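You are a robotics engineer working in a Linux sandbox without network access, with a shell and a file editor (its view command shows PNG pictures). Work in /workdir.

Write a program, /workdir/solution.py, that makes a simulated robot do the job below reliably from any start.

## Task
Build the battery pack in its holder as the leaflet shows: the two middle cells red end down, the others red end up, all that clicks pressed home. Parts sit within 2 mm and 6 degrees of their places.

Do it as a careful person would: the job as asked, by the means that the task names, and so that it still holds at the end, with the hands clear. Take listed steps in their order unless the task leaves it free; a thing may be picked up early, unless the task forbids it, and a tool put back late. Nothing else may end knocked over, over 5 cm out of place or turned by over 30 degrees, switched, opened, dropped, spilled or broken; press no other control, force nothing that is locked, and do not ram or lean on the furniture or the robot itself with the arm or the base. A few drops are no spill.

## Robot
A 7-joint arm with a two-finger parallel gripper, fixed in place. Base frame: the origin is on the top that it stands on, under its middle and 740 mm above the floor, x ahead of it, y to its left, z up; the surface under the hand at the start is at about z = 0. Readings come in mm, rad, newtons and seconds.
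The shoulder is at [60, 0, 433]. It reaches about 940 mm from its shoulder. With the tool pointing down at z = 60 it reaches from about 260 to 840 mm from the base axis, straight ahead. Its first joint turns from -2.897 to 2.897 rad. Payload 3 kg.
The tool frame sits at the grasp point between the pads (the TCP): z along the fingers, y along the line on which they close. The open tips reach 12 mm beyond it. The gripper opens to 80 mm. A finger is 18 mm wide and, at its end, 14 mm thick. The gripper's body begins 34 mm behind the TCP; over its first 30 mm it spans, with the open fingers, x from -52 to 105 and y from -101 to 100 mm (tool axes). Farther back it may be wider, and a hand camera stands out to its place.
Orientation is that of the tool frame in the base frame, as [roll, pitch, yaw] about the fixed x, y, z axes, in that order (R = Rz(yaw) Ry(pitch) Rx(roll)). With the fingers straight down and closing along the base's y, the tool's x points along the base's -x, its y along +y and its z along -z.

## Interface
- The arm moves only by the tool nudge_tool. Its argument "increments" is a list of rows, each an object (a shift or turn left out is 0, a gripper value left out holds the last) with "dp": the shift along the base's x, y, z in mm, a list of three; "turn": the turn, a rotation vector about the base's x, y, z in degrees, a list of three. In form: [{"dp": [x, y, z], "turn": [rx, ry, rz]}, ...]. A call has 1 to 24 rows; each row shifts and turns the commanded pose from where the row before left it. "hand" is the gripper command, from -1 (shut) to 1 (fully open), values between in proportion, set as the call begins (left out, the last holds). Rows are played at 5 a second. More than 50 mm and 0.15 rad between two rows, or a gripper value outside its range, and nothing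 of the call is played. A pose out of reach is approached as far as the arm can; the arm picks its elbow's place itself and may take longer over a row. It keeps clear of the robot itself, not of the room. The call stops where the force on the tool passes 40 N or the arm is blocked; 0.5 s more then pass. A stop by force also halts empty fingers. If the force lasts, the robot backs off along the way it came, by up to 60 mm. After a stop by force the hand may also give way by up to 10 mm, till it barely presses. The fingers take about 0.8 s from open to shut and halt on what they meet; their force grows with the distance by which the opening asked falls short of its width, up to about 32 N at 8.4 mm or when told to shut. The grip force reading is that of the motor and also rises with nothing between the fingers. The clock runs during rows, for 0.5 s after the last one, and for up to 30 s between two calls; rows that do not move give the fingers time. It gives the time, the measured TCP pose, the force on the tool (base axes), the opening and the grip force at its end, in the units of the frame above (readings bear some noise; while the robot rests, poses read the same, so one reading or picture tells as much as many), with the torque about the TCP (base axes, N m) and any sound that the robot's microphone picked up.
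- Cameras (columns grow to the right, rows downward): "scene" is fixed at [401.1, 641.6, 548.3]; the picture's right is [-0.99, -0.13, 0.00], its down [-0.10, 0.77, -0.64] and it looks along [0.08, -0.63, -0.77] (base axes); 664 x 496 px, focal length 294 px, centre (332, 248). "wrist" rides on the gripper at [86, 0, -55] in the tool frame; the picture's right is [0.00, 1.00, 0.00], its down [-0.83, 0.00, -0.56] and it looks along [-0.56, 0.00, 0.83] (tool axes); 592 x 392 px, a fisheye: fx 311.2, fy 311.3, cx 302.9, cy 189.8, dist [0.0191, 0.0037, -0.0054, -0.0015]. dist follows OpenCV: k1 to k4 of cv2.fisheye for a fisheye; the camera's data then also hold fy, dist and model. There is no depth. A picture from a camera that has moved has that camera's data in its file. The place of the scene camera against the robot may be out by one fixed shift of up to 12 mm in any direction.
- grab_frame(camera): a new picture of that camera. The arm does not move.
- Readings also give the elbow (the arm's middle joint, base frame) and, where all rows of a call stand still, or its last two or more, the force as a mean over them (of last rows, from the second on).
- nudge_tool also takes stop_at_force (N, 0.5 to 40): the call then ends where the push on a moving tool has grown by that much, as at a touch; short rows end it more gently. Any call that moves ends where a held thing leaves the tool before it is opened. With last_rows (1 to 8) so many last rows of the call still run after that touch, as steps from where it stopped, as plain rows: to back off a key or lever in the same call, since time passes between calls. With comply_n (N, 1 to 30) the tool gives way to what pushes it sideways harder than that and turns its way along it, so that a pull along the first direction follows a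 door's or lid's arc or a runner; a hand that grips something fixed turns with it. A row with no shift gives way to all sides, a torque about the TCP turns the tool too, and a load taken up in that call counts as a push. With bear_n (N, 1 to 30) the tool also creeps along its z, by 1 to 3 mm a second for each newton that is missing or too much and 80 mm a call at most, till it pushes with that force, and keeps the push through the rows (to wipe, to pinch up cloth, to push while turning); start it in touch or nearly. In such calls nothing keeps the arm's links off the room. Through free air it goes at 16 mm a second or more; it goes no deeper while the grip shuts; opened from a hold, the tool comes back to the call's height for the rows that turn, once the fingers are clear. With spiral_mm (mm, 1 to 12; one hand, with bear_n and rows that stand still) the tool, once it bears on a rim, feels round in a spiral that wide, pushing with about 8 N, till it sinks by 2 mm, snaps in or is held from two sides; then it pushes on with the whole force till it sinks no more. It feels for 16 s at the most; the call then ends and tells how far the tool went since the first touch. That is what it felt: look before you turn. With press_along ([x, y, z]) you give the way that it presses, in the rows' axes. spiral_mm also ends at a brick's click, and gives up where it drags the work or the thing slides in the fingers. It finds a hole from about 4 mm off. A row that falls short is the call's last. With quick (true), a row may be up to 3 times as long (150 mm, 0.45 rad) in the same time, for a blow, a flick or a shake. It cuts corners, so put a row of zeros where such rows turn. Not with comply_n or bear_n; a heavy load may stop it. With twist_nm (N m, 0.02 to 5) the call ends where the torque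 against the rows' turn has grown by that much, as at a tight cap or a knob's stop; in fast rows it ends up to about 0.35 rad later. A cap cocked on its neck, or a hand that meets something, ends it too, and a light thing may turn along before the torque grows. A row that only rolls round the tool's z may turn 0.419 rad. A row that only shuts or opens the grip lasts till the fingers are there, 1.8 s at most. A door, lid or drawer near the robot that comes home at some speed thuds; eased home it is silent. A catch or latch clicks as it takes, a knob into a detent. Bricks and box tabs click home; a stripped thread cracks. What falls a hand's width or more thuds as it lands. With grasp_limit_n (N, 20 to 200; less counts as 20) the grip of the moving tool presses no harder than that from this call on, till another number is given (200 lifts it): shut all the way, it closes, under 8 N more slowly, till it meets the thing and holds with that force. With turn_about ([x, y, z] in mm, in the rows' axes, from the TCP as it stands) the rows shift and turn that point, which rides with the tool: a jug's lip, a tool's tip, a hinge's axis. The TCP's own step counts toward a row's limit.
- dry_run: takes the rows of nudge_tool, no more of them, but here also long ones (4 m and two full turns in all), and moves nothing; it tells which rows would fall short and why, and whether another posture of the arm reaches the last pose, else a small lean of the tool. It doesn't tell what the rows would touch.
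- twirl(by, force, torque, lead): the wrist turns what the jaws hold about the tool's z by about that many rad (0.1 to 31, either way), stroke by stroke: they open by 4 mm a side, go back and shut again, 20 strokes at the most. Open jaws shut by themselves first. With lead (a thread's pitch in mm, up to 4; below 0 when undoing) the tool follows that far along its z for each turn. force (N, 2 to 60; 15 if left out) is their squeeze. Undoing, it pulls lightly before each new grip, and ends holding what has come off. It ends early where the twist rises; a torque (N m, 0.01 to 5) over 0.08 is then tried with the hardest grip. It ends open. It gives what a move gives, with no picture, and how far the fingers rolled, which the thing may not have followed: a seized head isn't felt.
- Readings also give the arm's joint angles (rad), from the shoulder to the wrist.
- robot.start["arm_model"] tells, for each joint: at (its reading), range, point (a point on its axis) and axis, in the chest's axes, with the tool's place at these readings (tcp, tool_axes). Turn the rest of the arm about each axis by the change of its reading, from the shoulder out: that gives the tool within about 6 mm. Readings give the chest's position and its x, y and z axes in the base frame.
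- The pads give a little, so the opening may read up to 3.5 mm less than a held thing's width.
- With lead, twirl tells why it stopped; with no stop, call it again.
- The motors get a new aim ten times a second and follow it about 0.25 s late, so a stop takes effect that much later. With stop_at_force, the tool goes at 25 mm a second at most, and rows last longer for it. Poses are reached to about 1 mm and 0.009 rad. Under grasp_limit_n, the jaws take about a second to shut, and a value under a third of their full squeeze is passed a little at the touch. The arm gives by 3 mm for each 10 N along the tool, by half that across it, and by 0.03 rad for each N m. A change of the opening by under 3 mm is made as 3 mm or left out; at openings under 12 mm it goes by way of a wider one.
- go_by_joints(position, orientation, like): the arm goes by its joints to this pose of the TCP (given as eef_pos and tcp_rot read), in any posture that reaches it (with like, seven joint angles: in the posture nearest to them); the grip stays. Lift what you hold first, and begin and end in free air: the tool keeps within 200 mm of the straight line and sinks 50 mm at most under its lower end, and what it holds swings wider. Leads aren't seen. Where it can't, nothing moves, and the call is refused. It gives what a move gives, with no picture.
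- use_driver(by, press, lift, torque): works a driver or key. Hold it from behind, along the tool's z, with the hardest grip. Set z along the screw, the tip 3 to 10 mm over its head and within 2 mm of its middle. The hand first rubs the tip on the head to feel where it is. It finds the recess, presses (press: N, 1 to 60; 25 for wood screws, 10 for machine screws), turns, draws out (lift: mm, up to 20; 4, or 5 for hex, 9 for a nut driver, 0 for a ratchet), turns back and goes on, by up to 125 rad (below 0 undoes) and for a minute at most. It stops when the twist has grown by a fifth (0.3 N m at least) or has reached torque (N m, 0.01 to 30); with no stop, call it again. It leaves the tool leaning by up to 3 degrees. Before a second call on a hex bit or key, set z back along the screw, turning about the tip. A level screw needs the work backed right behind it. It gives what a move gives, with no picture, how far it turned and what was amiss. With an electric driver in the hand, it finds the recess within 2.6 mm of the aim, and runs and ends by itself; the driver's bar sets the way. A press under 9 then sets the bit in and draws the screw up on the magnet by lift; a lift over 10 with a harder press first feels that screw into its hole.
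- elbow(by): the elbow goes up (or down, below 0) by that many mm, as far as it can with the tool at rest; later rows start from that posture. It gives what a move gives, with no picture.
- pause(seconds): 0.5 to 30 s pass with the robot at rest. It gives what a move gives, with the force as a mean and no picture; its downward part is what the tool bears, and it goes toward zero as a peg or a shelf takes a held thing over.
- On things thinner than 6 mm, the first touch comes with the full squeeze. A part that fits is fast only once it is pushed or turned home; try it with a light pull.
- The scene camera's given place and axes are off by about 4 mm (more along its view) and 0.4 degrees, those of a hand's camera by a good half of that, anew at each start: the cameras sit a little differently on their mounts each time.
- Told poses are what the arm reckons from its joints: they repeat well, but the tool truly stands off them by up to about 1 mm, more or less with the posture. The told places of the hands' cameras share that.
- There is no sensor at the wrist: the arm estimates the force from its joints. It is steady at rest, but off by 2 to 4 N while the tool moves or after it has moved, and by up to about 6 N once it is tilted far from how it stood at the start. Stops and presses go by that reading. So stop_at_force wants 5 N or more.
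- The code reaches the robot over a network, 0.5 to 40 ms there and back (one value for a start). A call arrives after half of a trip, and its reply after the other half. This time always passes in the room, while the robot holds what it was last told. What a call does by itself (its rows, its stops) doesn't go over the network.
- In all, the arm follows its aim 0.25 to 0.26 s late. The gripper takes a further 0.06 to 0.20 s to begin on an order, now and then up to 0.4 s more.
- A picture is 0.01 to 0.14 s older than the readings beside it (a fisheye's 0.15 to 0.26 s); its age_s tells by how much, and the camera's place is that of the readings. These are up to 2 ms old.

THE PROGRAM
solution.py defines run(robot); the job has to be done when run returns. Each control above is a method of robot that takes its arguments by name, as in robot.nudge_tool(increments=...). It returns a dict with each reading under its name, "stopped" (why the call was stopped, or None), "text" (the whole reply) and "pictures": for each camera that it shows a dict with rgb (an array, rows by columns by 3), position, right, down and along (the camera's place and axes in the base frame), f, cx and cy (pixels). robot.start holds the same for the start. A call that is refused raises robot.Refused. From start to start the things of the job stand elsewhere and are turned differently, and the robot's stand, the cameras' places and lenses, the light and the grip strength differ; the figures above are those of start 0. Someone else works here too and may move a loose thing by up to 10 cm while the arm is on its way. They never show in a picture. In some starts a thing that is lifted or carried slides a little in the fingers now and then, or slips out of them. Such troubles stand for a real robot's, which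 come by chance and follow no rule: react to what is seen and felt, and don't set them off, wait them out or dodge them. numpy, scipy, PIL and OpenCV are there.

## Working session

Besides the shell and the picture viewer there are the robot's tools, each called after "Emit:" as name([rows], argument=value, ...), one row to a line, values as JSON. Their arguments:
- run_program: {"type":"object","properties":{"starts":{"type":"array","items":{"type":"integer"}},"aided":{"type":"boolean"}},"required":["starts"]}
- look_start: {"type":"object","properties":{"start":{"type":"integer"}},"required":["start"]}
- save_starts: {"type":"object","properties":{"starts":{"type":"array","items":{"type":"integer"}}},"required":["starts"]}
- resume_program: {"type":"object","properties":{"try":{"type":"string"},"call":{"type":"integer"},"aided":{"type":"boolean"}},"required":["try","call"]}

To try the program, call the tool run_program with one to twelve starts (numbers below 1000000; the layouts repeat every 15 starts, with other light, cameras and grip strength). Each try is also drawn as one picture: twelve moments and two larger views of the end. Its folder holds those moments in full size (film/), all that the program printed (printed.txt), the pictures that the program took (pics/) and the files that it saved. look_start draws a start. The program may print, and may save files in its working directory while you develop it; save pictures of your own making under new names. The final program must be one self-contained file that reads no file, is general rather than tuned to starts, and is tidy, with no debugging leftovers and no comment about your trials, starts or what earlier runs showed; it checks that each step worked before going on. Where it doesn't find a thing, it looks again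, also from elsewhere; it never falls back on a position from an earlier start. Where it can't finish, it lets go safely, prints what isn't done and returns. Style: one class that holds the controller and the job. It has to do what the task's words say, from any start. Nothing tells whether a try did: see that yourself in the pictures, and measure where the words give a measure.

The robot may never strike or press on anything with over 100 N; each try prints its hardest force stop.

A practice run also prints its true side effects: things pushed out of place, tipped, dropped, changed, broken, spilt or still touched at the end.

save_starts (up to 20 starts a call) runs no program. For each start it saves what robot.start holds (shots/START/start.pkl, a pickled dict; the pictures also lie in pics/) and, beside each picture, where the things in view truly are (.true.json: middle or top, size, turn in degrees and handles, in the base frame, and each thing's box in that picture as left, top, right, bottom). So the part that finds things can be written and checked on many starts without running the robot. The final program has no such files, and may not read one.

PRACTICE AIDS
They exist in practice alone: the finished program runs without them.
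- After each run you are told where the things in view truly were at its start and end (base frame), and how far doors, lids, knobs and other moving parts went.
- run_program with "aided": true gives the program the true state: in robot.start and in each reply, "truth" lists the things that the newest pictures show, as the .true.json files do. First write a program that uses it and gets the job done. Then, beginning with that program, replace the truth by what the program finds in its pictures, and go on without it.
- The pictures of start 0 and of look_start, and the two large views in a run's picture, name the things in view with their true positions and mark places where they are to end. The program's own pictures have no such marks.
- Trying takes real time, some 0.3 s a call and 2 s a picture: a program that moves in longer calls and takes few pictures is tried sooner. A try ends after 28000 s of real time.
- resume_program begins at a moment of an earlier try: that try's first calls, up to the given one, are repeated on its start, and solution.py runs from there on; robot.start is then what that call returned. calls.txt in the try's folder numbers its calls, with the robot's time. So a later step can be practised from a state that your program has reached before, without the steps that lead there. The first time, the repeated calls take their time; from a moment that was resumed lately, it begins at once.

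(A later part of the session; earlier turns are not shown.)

```bash
cd /workdir; sed -n '169,260p' runs/023_start19/log.txt | cut -c1-175 | grep -v "plan_"; sed -n '200,226p' runs/023_start27/log.txt | cut -c1-175; grep -c heard runs/023*/log.txt
```

```text
=== do 14 indicator call 713 t 967
  locate@713 indicator c=[593.4 265.1   6.1] up=[ 0. -0.  1.] yaw 118.1 truth d=[-0.6  0.1 -0.9] yaw 118.0 tilt 0 
  pick@720 w 10.8 off [ 0.1  0.  -0.2] [0.1 0.1 0.2] 
    hold@736 still 0.87 [-0.2  0.1 -0.1] [ 0.2  0.4 -0.4] | slid 0.89 [ 0.2  0.1 -0.4] [-0.1  1.4 -0.8] | true [-0.8 -0.  -1. ] 
    base [-0.6 -2.   0.1] -0.5
    hold@739 still 0.87 [0.2 0.  0.1] [-0.   0.  -0.1] | slid 0.91 [ 1.3  0.  -0.9] [-0.2  0.9 -0.4] | true [-0.1 -0.6 -0.9] 
    base [-0.5 -1.9  0.2] -0.4
    sunk@741 [-0.9  0.5  1.9] F [ 0.1 -0.1  2.4]
    inspect@750 q 0.88 [-1.4 -2.3  2. ] [ 0.4  0.  -1.1]  d=[-1.  -2.4 -2.5] yaw -1.0 tilt 0
  locate@750 indicator c=[545.4 198.2  98. ] up=[0. 0. 1.] yaw -0.8 truth d=[ 0.4  0.2 -1. ] yaw -1.0 tilt 0 
  pick@756 w 22.7 off [-0.3 -0.   0.5] [-0.1 -0.2 -0. ] 
    hold@770 still 0.85 [-0.5  0.1 -0.3] [ 0.1  0.4 -0.2] | slid 0.86 [-0.4  0.1 -0.3] [ 0.1  2.3 -0.4] | true [-0.1 -0.4 -0.8] 
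    base [-1.2 -2.   0.3] -0.9
    hold@773 still 0.86 [-0. -0. -0.] [0.  0.3 0. ] | slid 0.87 [-0.1 -0.   0.1] [-0.   1.7  0.1] | true [ 0.5  0.1 -0.5] 
    base [-1.3 -2.1  0.2] -0.4
    sunk@775 [-1.4  0.7  1.8] F [-0.4  1.3  1. ]
    inspect@783 q 0.86 [-1.  -1.6  2.1] [ 0.  -0.6 -1.7]  d=[-1.  -1.4 -2.5] yaw 179.0 tilt 0
      787 nudge_tool {'stop_at_force': 28} [545.2 195.3 116.8] F [0.  0.5 1.7] w 0.0 stopped in row 17: the force on the tool heard: snap
    pressed@787 [-1.2  0.3  0.9] F [0.  0.5 1.7]
=== do 15 sleeve call 789 t 1075
  locate@789 sleeve c=[280.9 297.   26.8] up=[-0. -1. -0.] yaw -64.9 truth d=[-1.1  0.  -1.2] yaw 115.0 tilt 90 [7s]
  pick@806 w 74.2 off [ 0.  -0.  -0.3] [ 0.1  0.  -0.1] 
    hold@825 still 0.66 [-0.2 -0.2 -0.3] [-0.1  0.4 -0.2] | slid 0.78 [ 0.5  0.1 -0.9] [0.1 0.1 0. ] | true [ 1.9 -0.8 -1.6] SLID
  locate@829 sleeve c=[405.9 355.5  34. ] up=[ 0. -0.  1.] yaw -134.1 truth d=[-0.1  0.5 -3. ] yaw 46.0 tilt 0 [18s]
  pick@844 w 55.4 off [-0.5 -0.3  0.5] [-0.2  0.1 -0.2] 
    hold@858 still 0.70 [-0.3  0.2 -0.4] [-0.1 -0.6  0.5] | slid 0.79 [ 0.   0.1 -1. ] [-0.1  0.2  0.7] | true [ 0.8  0.3 -2.6] SLID
    base [-1.1 -1.2  0. ] -0.7
    hold@861 still 0.76 [-0.1  0.  -0. ] [-0. -0.  0.] | slid 0.76 [-0.1  0.   0. ] [-0. -0.  0.] | true [ 0.4  0.2 -1.7] 
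    base [-0.9 -1.4 -0. ] -0.3
    sunk@865 [-0.3  0.8  0.9] F [ 1.2 -1.   2.1]
    inspect@873 q 0.57 [-0.  -1.4  0.5] [-0.9 -0.8  0.2]  d=[-0.4 -0.2 -2.7] yaw 0.0 tilt 0
=== do 16 lid call 873 t 1200
  locate@873 lid c=[376.   73.4  14.4] up=[ 0. -0.  1.] yaw -110.0 
  pick@881 w 55.4 off [ 0.3 -0.1  0.2] [-0.2  0.1  0.2] 
    hold@897 still 0.76 [-0.3  0.2 -0.2] [ 0.1 -0.6 -0.2] | slid 0.78 [-0.5  0.3 -0.1] [ 0.  -1.  -0.2] | true  
    base [-1.4 -0.9 -0.3] 0.6
    hold@900 still 0.79 [-0.   0.   0.1] [-0.1 -0.2 -0. ] | slid 0.80 [-0.3  0.   0.3] [-0.1 -0.5  0.1] | true  
    base [-1.7 -0.7 -0.3] -0.3
    sunk@902 [-0.3 -0.3  3. ] F [-0.8 -0.2  3.3]
    spiral@903 [-1.3 -0.7  2.7] F [-4.3 -2.1  8.3]
    hold@909 still 0.78 [-0.1 -0.  -0. ] [-0.  -0.1 -0. ] | slid 0.79 [-0.3  0.   0.2] [-0.1 -0.3  0.1] | true  
    base [-1.6 -0.7 -0.3] 0.7
    hold@912 still 0.80 [ 0.  -0.   0.1] [0. 0. 0.] | slid 0.80 [-0.1  0.   0.2] [ 0.1 -0.1  0.1] | true  
    base [-1.7 -0.4 -0.3] 0.3
    sunk@914 [-0.9 -0.7  3.3] F [-0.5  0.1  2. ]
      915 nudge_tool {'bear_n': 10, 'spiral_mm': 3, 'press_along': [0, 0, -1]} [552.6 197.4 115.5] F [-0.8 -1.6  2.8] w 55.4 stopped in row 3: it sank and bears agai heard: sn
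    spiral@915 [-1.5 -1.7  2.5] F [-0.8 -1.6  2.8]
    hold@921 still 0.77 [-0.1  0.  -0. ] [ 0.1  0.1 -0.1] | slid 0.79 [-0.3  0.1  0.2] [ 0.1 -0.1  0.1] | true  
    base [-0.  -0.2 -0. ] -0.0
    hold@924 still 0.80 [-0.   0.1  0.1] [-0.   0.   0.1] | slid 0.77 [ 0.  -0.   0.5] [-0.  -0.8  0.1] | true  
    base [-0.2 -0.5 -0.1] -0.1
    sunk@926 [-0.9 -0.7  1.9] F [1.5 1.1 2.8]
    inspect@934 q 0.81 [ 0.2 -0.4  1. ] [ 0.1 -0.4 -0.2] 
=== do 17 cap call 934 t 1290
  locate@934 cap c=[241.3  24.1   3.8] up=[ 0. -0.  1.] yaw 180.0 
  pick@941 w 14.0 off [0.1 0.  0.9] [ 0.1 -0.  -0.2] 
    hold@960 still 0.65 [-0.3 -0.7 -0.2] [ 0. -0.  0.] | slid 0.88 [-1.9  0.1  1.1] [-0. -8. -0.] | true  SLID
  locate@964 cap c=[423.  337.9   3.8] up=[-0.  0.  1.] yaw -92.0 
  pick@970 w 14.4 off [0.4 0.  0.3] [ 0.  -0.  -0.1] 
    hold@983 still 0.63 [-0.6 -1.  -0.4] [-0.1  0.1  0. ] | slid 0.68 [ 0.   0.1 -1.1] [-0.   7.6  0. ] | true  
    base [-0.  -0.4  0. ] -0.4
    hold@986 still 0.68 [0.2 0.7 0.1] [-0.1 -0.   0.1] | slid 0.71 [-1.5  1.   1.5] [-0.2 -4.6 -0.1] | true  
    base [-0.3 -0.5  0.3] -0.3
    sunk@988 [-0.9 -0.5  2.2] F [ 1.  -0.5  2. ]
    inspect@996 q 0.74 [-0.3 -1.   3.5] [-0.7  0.7 -0. ] 
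      1000 nudge_tool {'stop_at_force': 28} [550.6 196.4 138.8] F [-0.4  1.3  2.5] w 0.0 stopped in row 15: the force on the tool heard: snap, snap
    pressed@1000 [-1.  -0.8  2. ] F [-0.4  1.3  2.5]
    inspect@1008 q 0.76 [-1.2  0.  -2.9] [-0.6  0.1  0. ] 
  locate@1008 cap c=[551.  196.5 120.4] up=[-0. -0.  1.] yaw -179.9 
    pressed@1018 [-0.8 -0.2  2.1] F [ 0.8 -0.9  1.2]
    inspect@1026 q 0.73 [ 0.1 -0.1 -0.8] [-0.4 -1.6 -0. ] 
  pick@1026 w 15.5 off [0.5 0.  0.5] [ 0.1 -0.  -0.1] 
    hold@1038 still 0.81 [-0.1  0.1 -0. ] [-0.   0.2  0. ] | slid 0.78 [-1.1  0.1  0.7] [-0.1  0.4  0. ] | true  
    base [0.9 0.2 0. ] 0.0
    hold@1041 still 0.66 [0.1 0.  0.1] [-0. -0.  0.] | slid 0.68 [-0.9  0.   0.8] [-0.1 -1.4  0. ] | true  
    base [ 1.1  0.1 -0. ] 0.1
    sunk@1043 [ 0.5 -0.5  1.6] F [ 1.6 -0.5 -3.3]
    inspect@1051 q 0.74 [-0.6 -0.3  1.1] [-0.8  1.  -0. ] 
    pressed@1055 [-0.8 -0.3  2.2] F [0.9 0.7 1.9]
    inspect@1063 q 0.74 [-0.8 -0.7 -0.8] [-0.4 -2.2  0. ] 
  locate@1063 cap c=[551.  196.3 120.1] up=[ 0. -0.  1.] yaw 90.2 
    pressed@1073 [-0.9 -0.7  1.9] F [ 1.  -0.2  3.6]
=== do 15 sleeve call 856 t 1177
  search@866 sleeve c=[536.5 -15.8  35. ] up=[ 1. -0.  0.] yaw 162.0 truth d=[-3.5 -5.8  7. ] yaw 150.0 tilt 90 
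  locate@856 sleeve c=[540.1  -9.5  28.4] up=[ 0. -1. -0.] yaw -29.6 truth d=[0.1 0.5 0.4] yaw 150.0 tilt 90 [9s]
  plan_insertion@883 w 56 gap 6 tcp(part) [ 0.  -0.  71.7] tilt 0 cam -0 -> [ 527. -251.   21.] up [-0. -0.  1.] 
  plan_shift@883 w 74 gap 6 tcp(part) [ -0.  -25.2  55.9] tilt 38 cam +38 -> [538. -36.   0.] up [0. 0. 1.] 
  pick@883 w 74.1 off [ 0.3  0.1 -0.1] [-0.   0.1 -0.2] 
    hold@901 still 0.96 [-0.2  0.1  0.1] [-0.1  0.4  0.1] | slid 0.96 [-0.2  0.1  0.1] [-0.1  0.5  0.1] | true [ 0.1 -0.2 -0.3] 
  locate@905 sleeve c=[537.9 -36.4  36.8] up=[ 0. -0.  1.] yaw -4.3 truth d=[-0.1 -0.4 -0.2] yaw -4.0 tilt 0 [18s]
  plan_insertion@923 w 56 gap 6 tcp(part) [ 0.  -0.  71.7] tilt 0 cam +0 -> [ 527. -251.   21.] up [-0. -0.  1.] 
  pick@923 w 55.4 off [-0.  -0.2  0.6] [-0.1  0.2  0.1] 
    hold@938 still 0.50 [-0.9  0.2 -0.5] [ 0.2 -0.2  0. ] | slid 0.76 [-0.9  0.2  5.1] [-0.1 -0.6 -0.4] | true [ 0.4 -0.2  5. ] SLID
    base [-0.5 -0.2 -0. ] -0.1
    hold@941 still 0.76 [ 0.2 -0.   0.2] [-0.   0.3 -0. ] | slid 0.76 [ 0.1 -0.   0.3] [0.  0.4 0. ] | true [ 1.  -0.1  0. ] 
    base [-0.4 -0.8  0. ] 0.0
    sunk@945 [-0.6 -0.3  0.6] F [-2.4  2.1  3. ]
    inspect@953 q 0.52 [ 0.6 -1.6  0.6] [-1.5 -1.  -0.2]  d=[ 0.2 -0.  -1.4] yaw 135.0 tilt 0
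=== do 16 lid call 953 t 1335
  locate@953 lid c=[ 367.8 -211.7   15.3] up=[0. 0. 1.] yaw -165.1 truth d=[ 0.8  0.3 -0.7] yaw -165.0 tilt 0 
  plan_insertion@960 w 56 gap 6 tcp(part) [ 0.  -0.  21.3] tilt 0 cam +0 -> [ 527. -251.   90.] up [-0. -0.  1.] 
  pick@960 w 55.4 off [ 0.  -0.   0.4] [-0.1 -0.1  0. ] 
    hold@975 still 0.73 [-0.2  0.2 -0.2] [ 0.  -0.6 -0.3] | slid 0.77 [-0.3  0.2 -0.2] [-0.2 -1.  -0.4] | true  
    base [-0.9 -0.6 -0.1] -0.9
    hold@978 still 0.78 [-0.  -0.1  0.1] [ 0.1 -0.1  0.2] | slid 0.78 [-0.3 -0.1  0.5] [ 0.2 -0.5  0.3] | true  
    base [-1.2 -0.7 -0.2] 0.0
    sunk@980 [-0.4  0.3  3.2] F [-0.9  1.4  2.8]
    spiral@981 [-2.1 -0.2  2.7] F [-5.4  3.9 10.5]
    hold@987 still 0.74 [-0.1  0.1 -0.1] [-0.1 -0.2 -0.2] | slid 0.74 [-0.1  0.1 -0.1] [-0.3 -0.3 -0.3] | true  
runs/023_start17/log.txt:4
runs/023_start19/log.txt:3
runs/023_start27/log.txt:1
runs/023_start29/log.txt:0
```

```bash
cd /workdir; awk '/=== do 14/{f=1} f' runs/023_start17/log.txt | cut -c1-190 | grep -v "plan_\|^    base" | head -48
```

```text
=== do 14 indicator call 860 t 1207
  locate@860 indicator c=[406.4 -99.7   7.2] up=[0. 0. 1.] yaw 53.4 truth d=[0.4 0.3 0.2] yaw 53.0 tilt 0 
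  pick@867 w 22.6 off [-0.3  0.   0.7] [ 0.1 -0.   0. ] 
    hold@882 still 0.88 [-0.1  0.1 -0. ] [-0.   0.3  0. ] | slid 0.90 [-0.4  0.1  0.3] [-0.1  2.6  0.1] | true [ 0.6 -0.4 -0.1] 
    hold@885 still 0.91 [-0.1 -0.  -0.1] [ 0.   0.2 -0. ] | slid 0.91 [ 0.1 -0.  -0.1] [ 0.   0.9 -0.1] | true [ 0.4 -0.7  0.3] 
    sunk@887 [-0.5  0.8  1.6] F [-0.4  0.4  1.8]
    inspect@895 q 0.87 [-0.5 -0.5  1.8] [ 0.2 -0.9 -1. ]  d=[-0.6 -0.5 -1.4] yaw -1.0 tilt 0
      899 nudge_tool {'stop_at_force': 28} [ 545.9 -105.   117.2] F [-0.1  0.4  4.1] w 0.0 stopped in row 16: the force on the tool heard: snap
    pressed@899 [-1.5  0.5  0.2] F [-0.1  0.4  4.1]
=== do 15 sleeve call 901 t 1265
  locate@901 sleeve c=[349.2  36.6  28.3] up=[ 0. -1.  0.] yaw 54.3 truth d=[0.2 0.6 0.3] yaw -126.0 tilt 90 [8s]
  pick@921 w 74.0 off [ 0.4 -0.1  0.3] [ 0.   0.1 -0.2] 
    hold@936 still 0.83 [-0.2  0.1 -0. ] [ 0.1 -0.   0. ] | slid 0.83 [-0.3  0.1  0.1] [0.1 0.1 0. ] | true [-0.4 -0.6  0.4] 
  locate@940 sleeve c=[437.7  55.3  36.4] up=[ 0. -0.  1.] yaw -171.4 truth d=[-0.3  0.3 -0.6] yaw 8.0 tilt 0 [16s]
  pick@959 w 55.3 off [0.1 0.  0.1] [0.  0.  0.1] 
    hold@973 still 0.73 [-0.   0.   0.1] [-0.1 -0.6 -0.3] | slid 0.72 [-0.6 -0.1  0.7] [ 0.1 -0.7  0.2] | true [ 0.9 -0.  -0.1] 
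    hold@976 still 0.70 [-0.1  0.1  0. ] [0.2 0.1 0.1] | slid 0.70 [-0.4 -0.1  0.5] [0.2 0.1 0.7] | true [ 0.4 -0.1 -0.4] 
    sunk@980 [-0.7  0.7  1.1] F [0.8 1.3 2.6]
    inspect@988 q 0.54 [-0.2 -0.7  1.1] [-0.9  0.3 -0.9]  d=[ 0.  -0.4 -1.6] yaw -1.0 tilt 0
=== do 16 lid call 988 t 1396
  locate@988 lid c=[ 328.2 -202.6   14.7] up=[-0. -0.  1.] yaw -50.3 
  pick@995 w 55.2 off [ 0.3 -0.  -0. ] [-0.  -0.1  0.1] 
    hold@1010 still 0.76 [-0.1  0.2 -0.2] [ 0.1 -0.6  0. ] | slid 0.77 [-0.1  0.2 -0.3] [-0.  -0.9 -0.1] | true  
    hold@1013 still 0.81 [ 0.  -0.1  0. ] [ 0.1 -0.2  0.1] | slid 0.81 [ 0.  -0.1  0. ] [ 0.1 -0.3  0.1] | true  
    sunk@1015 [-0.8  0.9  2.9] F [0.3 1.4 1.2]
    spiral@1016 [ 1.  -0.2  2.4] F [ 0.1 -4.  10.2]
    hold@1022 still 0.81 [-0.   0.1 -0. ] [-0.  -0.1 -0.1] | slid 0.81 [-0.   0.1 -0. ] [-0.1 -0.1 -0.2] | true  
    hold@1025 still 0.82 [ 0.  -0.1  0. ] [0.1 0.  0.2] | slid 0.82 [-0.  -0.1  0.1] [ 0.1 -0.   0.2] | true  
    sunk@1027 [-0.4  0.6  3. ] F [-0.8 -0.7  1. ]
    spiral@1028 [-2.6  1.4  2.6] F [-3.3  4.5  8.5]
    hold@1034 still 0.80 [-0.   0.1 -0. ] [-0.1 -0.  -0.2] | slid 0.80 [-0.   0.1 -0.1] [-0.1 -0.  -0.2] | true  
    hold@1037 still 0.82 [ 0.  -0.1  0. ] [0.1 0.  0.1] | slid 0.82 [ 0.  -0.1  0. ] [0.1 0.  0.2] | true  
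    sunk@1039 [-0.1  0.6  3. ] F [-0.2 -1.5  1.9]
      1040 nudge_tool {'bear_n': 10, 'spiral_mm': 3, 'press_along': [0, 0, -1]} [ 552.5 -102.9  116.1] F [-0.7 -2.9  1.3] w 55.2 stopped in row 3: it sank and bears agai heard: snap
    spiral@1040 [-0.2 -1.2  2.3] F [-0.7 -2.9  1.3]
  !! insert the lid would not go in
  !! do the lid would not go in
      1044 go_by_joints {} [ 333.8 -206.7  106.8] F [0.9 0.1 0.9] w 57.5 the force on the tool passed its limit a 
  !! put_down the arm was stopped on its way: the force on the tool passed its limit at 86 N (the readings are from after the stop); the commanded pose is now the measured one
=== do 16 lid call 1046 t 1501
  locate@1046 lid c=[ 374.3 -210.7   84.2] up=[-0.  0.  1.] yaw 153.8 
  pick@1052 w 55.3 off [-0.  -0.  -0.3] [-0.1 -0.2  0.1] 
    hold@1066 still 0.76 [0.  0.2 0. ] [-0.1 -0.3 -0.1] | slid 0.78 [0.  0.2 0. ] [-0.2 -0.6 -0. ] | true  
    hold@1069 still 0.77 [-0. -0. -0.] [-0.1 -0.1  0. ] | slid 0.79 [-0.  -0.1  0. ] [-0.2 -0.2  0. ] | true  
    sunk@1071 [ 0.1 -0.1 18.4] F [0.  1.4 2.1]
    spiral@1072 [-1.3  0.2 17.1] F [1.  2.4 6.5]
    hold@1078 still 0.76 [-0.  0. -0.] [ 0.  -0.2 -0.1] | slid 0.77 [-0.   0.1 -0. ] [-0.  -0.4 -0.1] | true  
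    hold@1081 still 0.80 [ 0. -0. -0.] [-0.1 -0.1  0. ] | slid 0.80 [-0. -0. -0.] [-0.1 -0.2  0. ] | true  
```

```bash
cd /workdir; ls; wc -l src/*.py dev/*.py
```

```text
dev
pics
runs
shots
solution.py
src
start0
    38 src/00_head.py
   181 src/10_geometry.py
   126 src/20_models.py
   376 src/30_vision.py
    53 src/40_arm.py
    37 src/50_grasps.py
   666 src/60_builder.py
    80 dev/base.py
    14 dev/calls.py
    15 dev/cam.py
    39 dev/colours.py
    14 dev/colplot.py
    24 dev/e1.py
    25 dev/e2.py
    24 dev/e3.py
    13 dev/ed.py
    11 dev/hold.py
    38 dev/lib.py
    11 dev/make.py
    80 dev/measure.py
    18 dev/measure2.py
    17 dev/measure3.py
    26 dev/models0.py
    14 dev/mont.py
    20 dev/off.py
    10 dev/pic.py
    30 dev/scan.py
    87 dev/sim.py
    94 dev/tail.py
  2181 total
```

```bash
cd /workdir; cat src/00_head.py src/10_geometry.py src/20_models.py
```

```text
"""Builds the battery pack in its holder. Lengths are in mm, poses are 4 x 4 matrices."""
from functools import cache
from types import SimpleNamespace

import cv2
import numpy as np
from numpy.linalg import inv, norm
from scipy.ndimage import distance_transform_edt, grey_dilation
from scipy.spatial import cKDTree
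from scipy.spatial.transform import Rotation

X, Y, Z = np.eye(3)
FACETS = np.array([[np.cos(a), np.sin(a), 0] for a in np.arange(24) * np.pi / 12] + [Z, -Z])
OPPOSITE = (FACETS @ FACETS.T).argmin(1)
QUARTERS = Rotation.create_group("O").as_matrix()   # the 24 turns of a cube
CAMERA, SIGHT = np.array([85.65, 0, -54.6]), np.array([-.5622, 0, .827])   # the wrist camera, in the tool's frame
BACK = 60     # how far behind a grasp the hand stops for a last look
WALL = 500    # how far behind the holder the wall stands

# A colour is a set of strokes in the plane of log(red / green), log(blue / green):
# from, to, width, and the least and most log brightness.
HUES = {
    "bench": [(-.17, -.11, -.55, -.23, .06, 3.75, 5.3), (-.55, -.23, -1.6, -.37, .08, 3.3, 4.9)],
    "pcb": [(-.2, -.14, -.4, -.27, .06, 4.3, 5.3), (-.35, -.32, -1.1, -.52, .09, 3.2, 4.9)],
    "chip": [(0, .03, -.12, -.02, .1, 2, 4.5), (0, .03, -.5, -.24, .11, 2, 4.1)],
    "lamp": [(-.25, -.1, -.35, .3, .2, 4.4, 6)],
    "black": [(0, .03, -.12, -.02, .1, 2, 4.35), (0, .03, -.5, -.2, .11, 2, 3.55)],
    "slate": [(-.02, .03, -.12, .06, .09, 3.4, 4.85), (-.1, .06, -.38, -.08, .09, 3.1, 4.15)],
    "white": [(0, 0, -.06, .02, .075, 4.3, 6), (-.05, 0, -.2, -.08, .05, 3.9, 4.6)],
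    "wood": [(.05, -.13, .02, -.2, .07, 4, 5.6)],
    "red": [(.42, -.03, 1.3, -.15, .22, 3, 5.4)],
    "blue": [(-.2, .27, -.9, .33, .18, 3, 5.2), (-.4, .5, -.9, .6, .2, 3, 5.2)],
    "copper": [(.27, -.36, .55, -.55, .12, 3.5, 5.7)],
    "gold": [(0, -.45, .15, -.7, .2, 3.6, 5.7), (.2, -.6, .65, -1.15, .19, 3, 5.5)],
    "yellow": [(.1, -.42, .2, -1.6, .13, 3.8, 5.6)],
    "teal": [(-.5, -.03, -1.5, -.13, .07, 3.4, 5.3)],
}
COLOURS = list(HUES)


# ---------------------------------------------------------------- geometry

def turn(axis, degrees):
    return Rotation.from_rotvec(np.radians(degrees) * np.asarray(axis, float)).as_matrix()


def pose(R=np.eye(3), p=(0, 0, 0)):
    T = np.eye(4)
    T[:3, :3], T[:3, 3] = R, p
    return T


def apply(T, points):
    return np.asarray(points, float) @ T[:3, :3].T + T[:3, 3]


def shifted(T, by):
    """One pose or many, moved without turning."""
    return T + pose(p=by) - np.eye(4)


def nudged(T, step, about):
    """T shifted by step[:3] and turned by the rotation vector step[3:] about a point."""
    R = Rotation.from_rotvec(step[3:]).as_matrix()
    return pose(R @ T[:3, :3], R @ (T[:3, 3] - about) + about + step[:3])


def rotvec(R):
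    return Rotation.from_matrix(R).as_rotvec()


def angle(A, B):
    """Degrees between the orientations of two poses."""
    return np.degrees(np.arccos(np.clip((np.sum(A[:3, :3] * B[:3, :3]) - 1) / 2, -1, 1)))


def unit(v):
    return v / (norm(v, axis=-1, keepdims=True) + 1e-12)


def grid(*axes):
    return np.stack(np.meshgrid(*axes, indexing="ij"), -1).reshape(-1, len(axes)).astype(float)


def outline(x, y, w, h, r, step):
    """Points round a rounded rectangle, and the outward normals there."""
    points, normals = [], []
    for k, (sx, sy) in enumerate([(1, 1), (-1, 1), (-1, -1), (1, -1)]):
        corner = np.array([x + sx * (w / 2 - r), y + sy * (h / 2 - r)])
        count = int(round(r * np.pi / 2 / step))
        for a in (k + (np.arange(count) + .5) / max(count, 1)) * np.pi / 2:
            normals.append([np.cos(a), np.sin(a)])
            points.append(corner + r * np.array(normals[-1]))
        a, length = (k + 1) * np.pi / 2, (h if k % 2 else w) - 2 * r
        n, count = np.array([np.cos(a), np.sin(a)]), int(round(length / step))
        for s in (np.arange(count) + .5) / max(count, 1) * length:
            normals.append(n)
            points.append(corner + r * n + s * np.array([-n[1], n[0]]))
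    return np.reshape(points, (-1, 2)), np.reshape(normals, (-1, 2))


def make_shape(slabs):
    """A body made of slabs (colour, x, y, width, depth, corner radius, bottom, top).

    A slab of colour None is a hole in the last solid slab before it."""
    size = np.array([s[1:] for s in slabs], float)
    solid = np.array([s[0] is not None for s in slabs])
    owner = np.maximum.accumulate(np.where(solid, np.arange(len(slabs)), 0))
    x, y, w, h, r, z0, z1 = size.T
    reach = (size[:, :2] @ FACETS[:-2, :2].T + r[:, None]
             + np.c_[w / 2 - r, h / 2 - r] @ abs(FACETS[:-2, :2]).T)
    low, high = np.c_[x - w / 2, y - h / 2, z0][solid].min(0), np.c_[x + w / 2, y + h / 2, z1][solid].max(0)
    step = np.clip(norm(high - low) / 60, .8, 4)
    rims = []
    for i, s in enumerate(size):
        points, normals = outline(*s[:5], step)
        for z in s[5:] if s[6] - s[5] > .3 else s[6:]:
            ones = np.ones((len(points), 1))
            rims.append(np.hstack([points, z * ones, -normals[:, 1:], normals[:, :1], 0 * ones, i * ones]))
    shape = SimpleNamespace(
        size=size, solid=solid, owner=owner, planes=np.c_[reach, z1, -z0].astype("f"), step=step,
        colour=np.array([COLOURS.index(slabs[i][0]) for i in owner]), rims=np.vstack(rims),
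        low=low, high=high, middle=(low + high) / 2, radius=norm(high - low) / 2, templates={})
    skin = []
    for s in size[solid]:
        gap = max(2.5, 2 * step)
        points = outline(*s[:5], min(gap, s[4] + 1))[0] if s[4] > 2 else outline(*s[:4], 0, gap)[0]
        corners = s[:2] + grid([-1, 1], [-1, 1]) * (s[2:4] / 2 - .3 * s[4])
        face = s[:2] + grid(*[np.linspace(-1, 1, int(d / gap / 2) + 2) * (d / 2 - .3 * s[4]) for d in s[2:4]])
        for z in np.linspace(s[5], s[6], int((s[6] - s[5]) / gap / 2) + 2):
            ring = np.vstack([points, corners] + [face] * (z in s[5:]))
            skin.append(np.c_[ring, np.full(len(ring), z)])
    skin = np.vstack(skin)
    shape.skin = skin[abs(distance(shape, skin)) < .35]
    return shape


def distance(shape, points):
    """Signed distance of points, given in the shape's frame, from the shape."""
    x, y, w, h, r, z0, z1 = shape.size.T
    p = points[..., None]
    a, b = abs(p[..., 0, :] - x) - w / 2 + r, abs(p[..., 1, :] - y) - h / 2 + r
    side = np.hypot(np.maximum(a, 0), np.maximum(b, 0)) + np.minimum(np.maximum(a, b), 0) - r
    level = np.maximum(z0 - p[..., 2, :], p[..., 2, :] - z1)
    d = np.hypot(np.maximum(side, 0), np.maximum(level, 0)) + np.minimum(np.maximum(side, level), 0)
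    for i in np.flatnonzero(~shape.solid):
        d[..., shape.owner[i]] = np.maximum(d[..., shape.owner[i]], -d[..., i])
    return d[..., shape.solid].min(-1)


def cast(shape, T, origin, rays):
    """Where unit rays first meet a shape at pose T: distance (inf if nowhere), slab and facet."""
    origin, rays = (origin - T[:3, 3]) @ T[:3, :3], rays @ T[:3, :3]
    depth, slab, facet = np.full(len(rays), np.inf), np.zeros(len(rays), int), np.zeros(len(rays), int)
    near = np.flatnonzero(norm(np.cross(shape.middle - origin, rays), axis=1) < shape.radius)
    if not len(near):
        return depth, slab, facet
    rate = (rays[near] @ FACETS.T + 1e-9).astype("f")[:, None]
    t = (shape.planes - (FACETS @ origin).astype("f")) / rate
    entering, leaving = np.where(rate < 0, t, -1e9), np.where(rate > 0, t, 1e9)
    t_in, t_out = entering.max(2), leaving.min(2)
    hit = np.where(shape.solid, t_in, t_out)
    good = (t_in < t_out) & (hit > 0) & (hit >= t_in[:, shape.owner]) & (hit < t_out[:, shape.owner])
    for i in np.flatnonzero(~shape.solid):
        good &= ~((shape.owner == shape.owner[i]) & (hit > t_in[:, i, None]) & (hit < t_out[:, i, None]))
    hit = np.where(good, hit, np.inf)
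    rows, first = np.arange(len(near)), hit.argmin(1)
    depth[near], slab[near] = hit[rows, first], first
    facet[near] = np.where(shape.solid[first], entering[rows, first].argmax(1),
                           OPPOSITE[leaving[rows, first].argmin(1)])
    return depth, slab, facet


def bottom(shape, T):
    """The height of a shape's lowest point, for one pose or many."""
    return (T[..., 2, :3] @ shape.skin.T).min(-1) + T[..., 2, 3]


def level(shape, T):
    """A pose turned about the shape's middle till its most upright axis is plumb."""
    up = np.argmax(abs(T[2, :3]))
    lean = np.cross(T[:3, up] * np.sign(T[2, up]), Z)
    return nudged(T, np.r_[0, 0, 0, unit(lean) * np.arcsin(norm(lean))], apply(T, shape.middle))


def variants(shape, T, rests):
    """The poses, turned from T by quarters, in which the shape lies at the same place in one of the rests."""
    found, middle, flat = {}, apply(T, shape.middle), level(shape, T)
    for Q in QUARTERS:
        R = T[:3, :3] @ Q
        if any(flat[2, :3] @ Q @ rest[2, :3] > .7 for rest in rests):
            P = pose(R, middle - R @ shape.middle)
            found[tuple(np.rint(Q[:, 2] if is_round(shape) else Q.ravel()))] = shifted(P, Z * (bottom(shape, T) - bottom(shape, P)))
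    return list(found.values())


def is_round(shape, T=np.eye(4)):
    """Whether a shape in this pose looks the same from all sides."""
    return abs(T[2, 2]) > .99 and not shape.size[:, :2].any() and np.allclose(shape.size[:, 2], 2 * shape.size[:, 4])


def clearance(shape, poses, points, most=12.):
    """For each pose of a shape, how near it comes to the points, up to a limit."""
    result = np.full(len(poses), most)
    for k, T in enumerate(poses):
        local = (points - T[:3, 3]) @ T[:3, :3]
        local = local[(abs(local - shape.middle) < (shape.high - shape.low) / 2 + most).all(1)]
        result[k] = distance(shape, local).min(initial=most)
    return result


def overlap(shape, T, others):
    """How deep a shape would reach into the bench or other things."""
    points, depth = apply(T, shape.skin), -bottom(shape, T) - shape.radius ** 2 / 400
    for other, at in others:
        if norm(apply(at, other.middle) - apply(T, shape.middle)) < other.radius + shape.radius:
            depth = max(depth, -clearance(other, [at], points)[0], -clearance(shape, [T], apply(at, other.skin))[0],
                        12 * (other is shape) - norm(apply(at, other.middle) - apply(T, shape.middle)) / 2)
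    return depth


def lies_on(thing, other):
    """Whether a thing touches another or lies just over it."""
    return clearance(thing.shape, [thing.T, shifted(thing.T, -Z * 8)], apply(other.T, other.shape.skin)).min() < 3


# ---------------------------------------------------------------- the things

def block(colour, w, h, r, z0, z1, x=0, y=0):
    return colour, x, y, w, h, r, z0 - .01 * (not colour), z1 + .01 * (not colour)


def disc(colour, d, z0, z1, x=0, y=0):
    return block(colour, d, d, d / 2, z0, z1, x, y)


def bus_plate(width):
    return [block("copper", width, 43.4, 1.5, 0, 1), disc("gold", 7.8, 1, 15.7)]


SIDES = (-1, 1)
BORES = [(x, y) for x in (0, -21.8, 21.8) for y in (-12.35, 12.35)]
POSTS = (-10.8, 21.8)
SHAPES = {name: make_shape(slabs) for name, slabs in {
    "holder": [block("white", 124.2, 88.2, 4, 0, 10), block("yellow", 32, 8.2, 0, 2, 10.2, y=-40.2)]
    + [block("white", 6, 69, 0, 10, 17, x=40.6 * s) for s in SIDES]
    + [block("white", 20, 6, 0, 10, 17, 27.5 * s, 31.7 * t) for s in SIDES for t in SIDES]
    + [disc("white", 8.7, 10, 11.4, 53.2 * s, 34.1 * t) for s in SIDES for t in SIDES],
    "rack": [block("wood", 152.6, 100.5, 5, 0, 16)]
    + [disc(None, 19.4, 4, 16, x, 26 * s) for x in (-48, 0, 48) for s in SIDES],
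    "tray": [block("wood", 196, 72, 5, 0, 8), block("wood", 9, 23, 3, 8, 16, x=84)]
    + [block("wood", 5, 60, 0, 8, 16, x=x) for x in (-82.5, -36.5, 4, 50)],
    "plinth": [block("black", 300, 348, 0, 72, 104, 0, 42), disc("white", 160, 0, 330, 60)],
    "leaflet": [block("white", 420, 3, 0, 0, 297), block("white", 420, 100, 0, 60, 220, y=50)],
    "bin": [block("blue", 210, 250, 0, 0, 100, -550, 370)],
    "foot": [block("slate", 74.2, 56.1, 2.5, 0, 11), block(None, 69, 50.8, .5, 6, 11)]
    + [disc("gold", 11.1, 6, 6.2, *b) for b in BORES],
    "lower spacer": [block("black", 68, 50, 2, 0, 20)] + [disc(None, 19, 0, 20, *b) for b in BORES],
    "cell": [disc("blue", 18.35, 0, 52.2), disc("red", 18.35, 52.2, 64.9), disc("white", 8.1, 64.9, 65.1),
             disc("white", 15, -.1, 0)],
    "upper spacer": [block("white", 68, 50, 2, 0, 14), block(None, 42.2, 45.4, .3, 11, 14, x=-10.9),
                     block(None, 20.4, 45.4, .3, 11, 14, x=21.8)]
    + [disc(None, 12.1, 9, 11, *b) for b in BORES] + [disc(None, 19, 0, 9, *b) for b in BORES],
    "wide bus plate": bus_plate(40.5),
    "narrow bus plate": bus_plate(18.6),
    "insulating plate": [block("yellow", 66, 48, 2, 0, 3)] + [disc(None, 9, 0, 3, x) for x in POSTS],
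    "board": [block("pcb", 62, 44, 1.5, 0, 1.6)] + [disc(None, 8.8, 0, 1.6, x) for x in POSTS]
    + [s for x in POSTS for s in (disc("gold", 13.2, 1.6, 1.8, x), disc(None, 8.8, 1.6, 1.8, x))]
    + [block("chip", 6.9, 5.9, 0, 1.6, 3.3, x, 16 * s) for x in (-12.5, -3.5, 18.7, 26.7) for s in SIDES]
    + [block("chip", 4.2, 16, .3, 1.6, 7, x=5.6), block("chip", 7.8, 21.6, 3, 1.6, 9.6, x=-24.4),
       block(None, 2.6, 16.5, .3, 1.6, 9.6, x=-24.4)],
    "fuse": [block("red", 4.8, 19, .5, 6.3, 18.1)] + [block("white", .8, 5.5, 0, 0, 6.3, y=4.8 * s) for s in SIDES],
    "indicator": [block("blue", 11.8, 22.7, 3, 0, 14)]
    + [block("lamp", 3, 3, 0, 14, 14.2, y=4.83 * k) for k in (-1.5, -.5, .5, 1.5)],
    "sleeve": [block("slate", 74, 56, 2, 0, 73), block(None, 70, 52, .5, 0, 73),
               block("white", 54.6, .2, 0, 25.7, 50.2, y=-28.1)],
    "lid": [block("teal", 74.2, 56.2, 5, 4, 25), disc("white", 8.8, 25, 30), disc(None, 5.2, 25, 30),
            block("teal", 69, 51, 3, 0, 4)],
    "cap": [disc("black", 15.8, 0, 10.7)],
}.items()}

# What the fingers may pinch, where that isn't the part's first slab.
HANDLES = {
    "cell": [disc("blue", 18.35, 0, 65)],
    "wide bus plate": bus_plate(0)[1:],
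    "narrow bus plate": bus_plate(0)[1:],
    "board": [block("chip", 4.2, 16, .3, 1.6, 7, x=5.6), block("chip", 7.8, 21.6, 3, 1.6, 9.6, x=-24.4)],
}
# The rib and the print that tell these parts from themselves turned half round an axis: rows of points on the mark.
MARKS = {
    "upper spacer": SimpleNamespace(axis=Z, rows=grid(np.arange(6, 16, .5), range(-5, 6), [13]).reshape(20, -1, 3)),
    "sleeve": SimpleNamespace(axis=-Y, rows=grid(np.r_[-23:-17:.5, 17:23:.5], [-28.2], range(29, 36)).reshape(24, -1, 3)),
}
FURNITURE = ["plinth", "holder", "leaflet", "bin", "rack", "tray"]
SEARCH_ORDER = FURNITURE + ["insulating plate", "lid", *["cell"] * 6, "sleeve", "upper spacer", "foot", "lower spacer",
                            "wide bus plate", "narrow bus plate", "indicator", "fuse", "board", "cap"]
LEANING = ("fuse", "board")
SOFT = ("cap",)
LEAST = {"board": .28, "foot": .33}   # the quality at which a match is believed, where not 0.4
UPRIGHT, INVERTED = np.eye(3), turn(X, 180)
ON_SIDES = [turn(X, -90), turn(X, 90), turn(Y, -90), turn(Y, 90)]
# How the parts can lie on the bench, the usual way first.
RESTS = {
    "cell": [UPRIGHT, ON_SIDES[0], INVERTED], "cap": [UPRIGHT, ON_SIDES[0]], "fuse": ON_SIDES[2:],
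    "sleeve": ON_SIDES + [UPRIGHT, INVERTED],
    "lower spacer": [UPRIGHT] + ON_SIDES[::2],
    **{name: [UPRIGHT, INVERTED] + ON_SIDES for name in ("foot", "upper spacer", "indicator", "lid")},
    **{name: [UPRIGHT, INVERTED] for name in ("wide bus plate", "narrow bus plate", "board")},
    **{name: [UPRIGHT] for name in ("insulating plate", "holder", "rack", "tray")},
}


def step(name, bases, place, entry, flipped=False, yaws=(0, 180), early=0, tilt=8, snaps=False):
    """A step of the leaflet. The part goes to a place in the holder's frame, onto the bases, which it first
    meets entry mm higher up. The fingers let go early mm higher up and may lean by tilt degrees."""
    return SimpleNamespace(name=name, bases=bases, entry=entry, early=early, tilt=tilt, yaws=yaws, snaps=snaps,
                           seat=pose(INVERTED if flipped else UPRIGHT, place))


ANY_YAW, PLATES = range(0, 360, 30), ["wide bus plate", "narrow bus plate"]
STEPS = [
    step("foot", ["holder"], (0, 0, 10), 7),
    step("lower spacer", ["foot"], (0, 0, 16), 5),
    *[step("cell", ["lower spacer"], (x, y, 16 if x else 81), 20, not x, ANY_YAW, 13, 0) for x, y in BORES],
    step("upper spacer", ["cell"], (0, 0, 71.8), 9, yaws=[0]),
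    *[step(name, ["upper spacer"], (x, 0, 83), 3) for name, x in zip(PLATES, POSTS)],
    step("insulating plate", PLATES, (0, 0, 86), 13, yaws=[0], early=3),
    step("board", ["insulating plate"], (0, 0, 89), 10, yaws=[0]),
    step("fuse", ["board"], (-24.4, 0, 92.3), 6.3, tilt=61, snaps=True),
    step("indicator", ["board"], (5.6, 0, 90.6), 5.4, snaps=True),
    step("sleeve", ["upper spacer"], (0, 0, 21), 68, yaws=[0]),
    step("lid", ["sleeve"], (0, 0, 90), 4),
    step("cap", ["lid"], (0, 0, 115), 5.5, yaws=ANY_YAW, snaps=True),
]


@cache
def hand_shape(inner, outer, pad=0):
    """The gripper in the tool's frame, its fingers anywhere between two openings and its body padded."""
    body = [(62, 202, 25, -34, 0), (32, 36, 0, -46, -36), (42, 46, 0, -48.5, 73), (30, 46, 0, -58, 90)]
    finger = [(18, 14, -8, 12.3, 0), (21, 17, -22, -8, 2), (22, 26, -34, -22, 0)]
    return make_shape([block("white", w + 2 * pad, h + 2 * pad, r, -110, z + pad, x) for w, h, r, z, x in body]
                      + [disc("white", 115, -260, -110)]
                      + [block("black", w, h + (outer - inner) / 2, 0, z0, z1, y=s * ((outer + inner) / 4 + h / 2 + y))
                         for w, h, z0, z1, y in finger for s in SIDES])
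```

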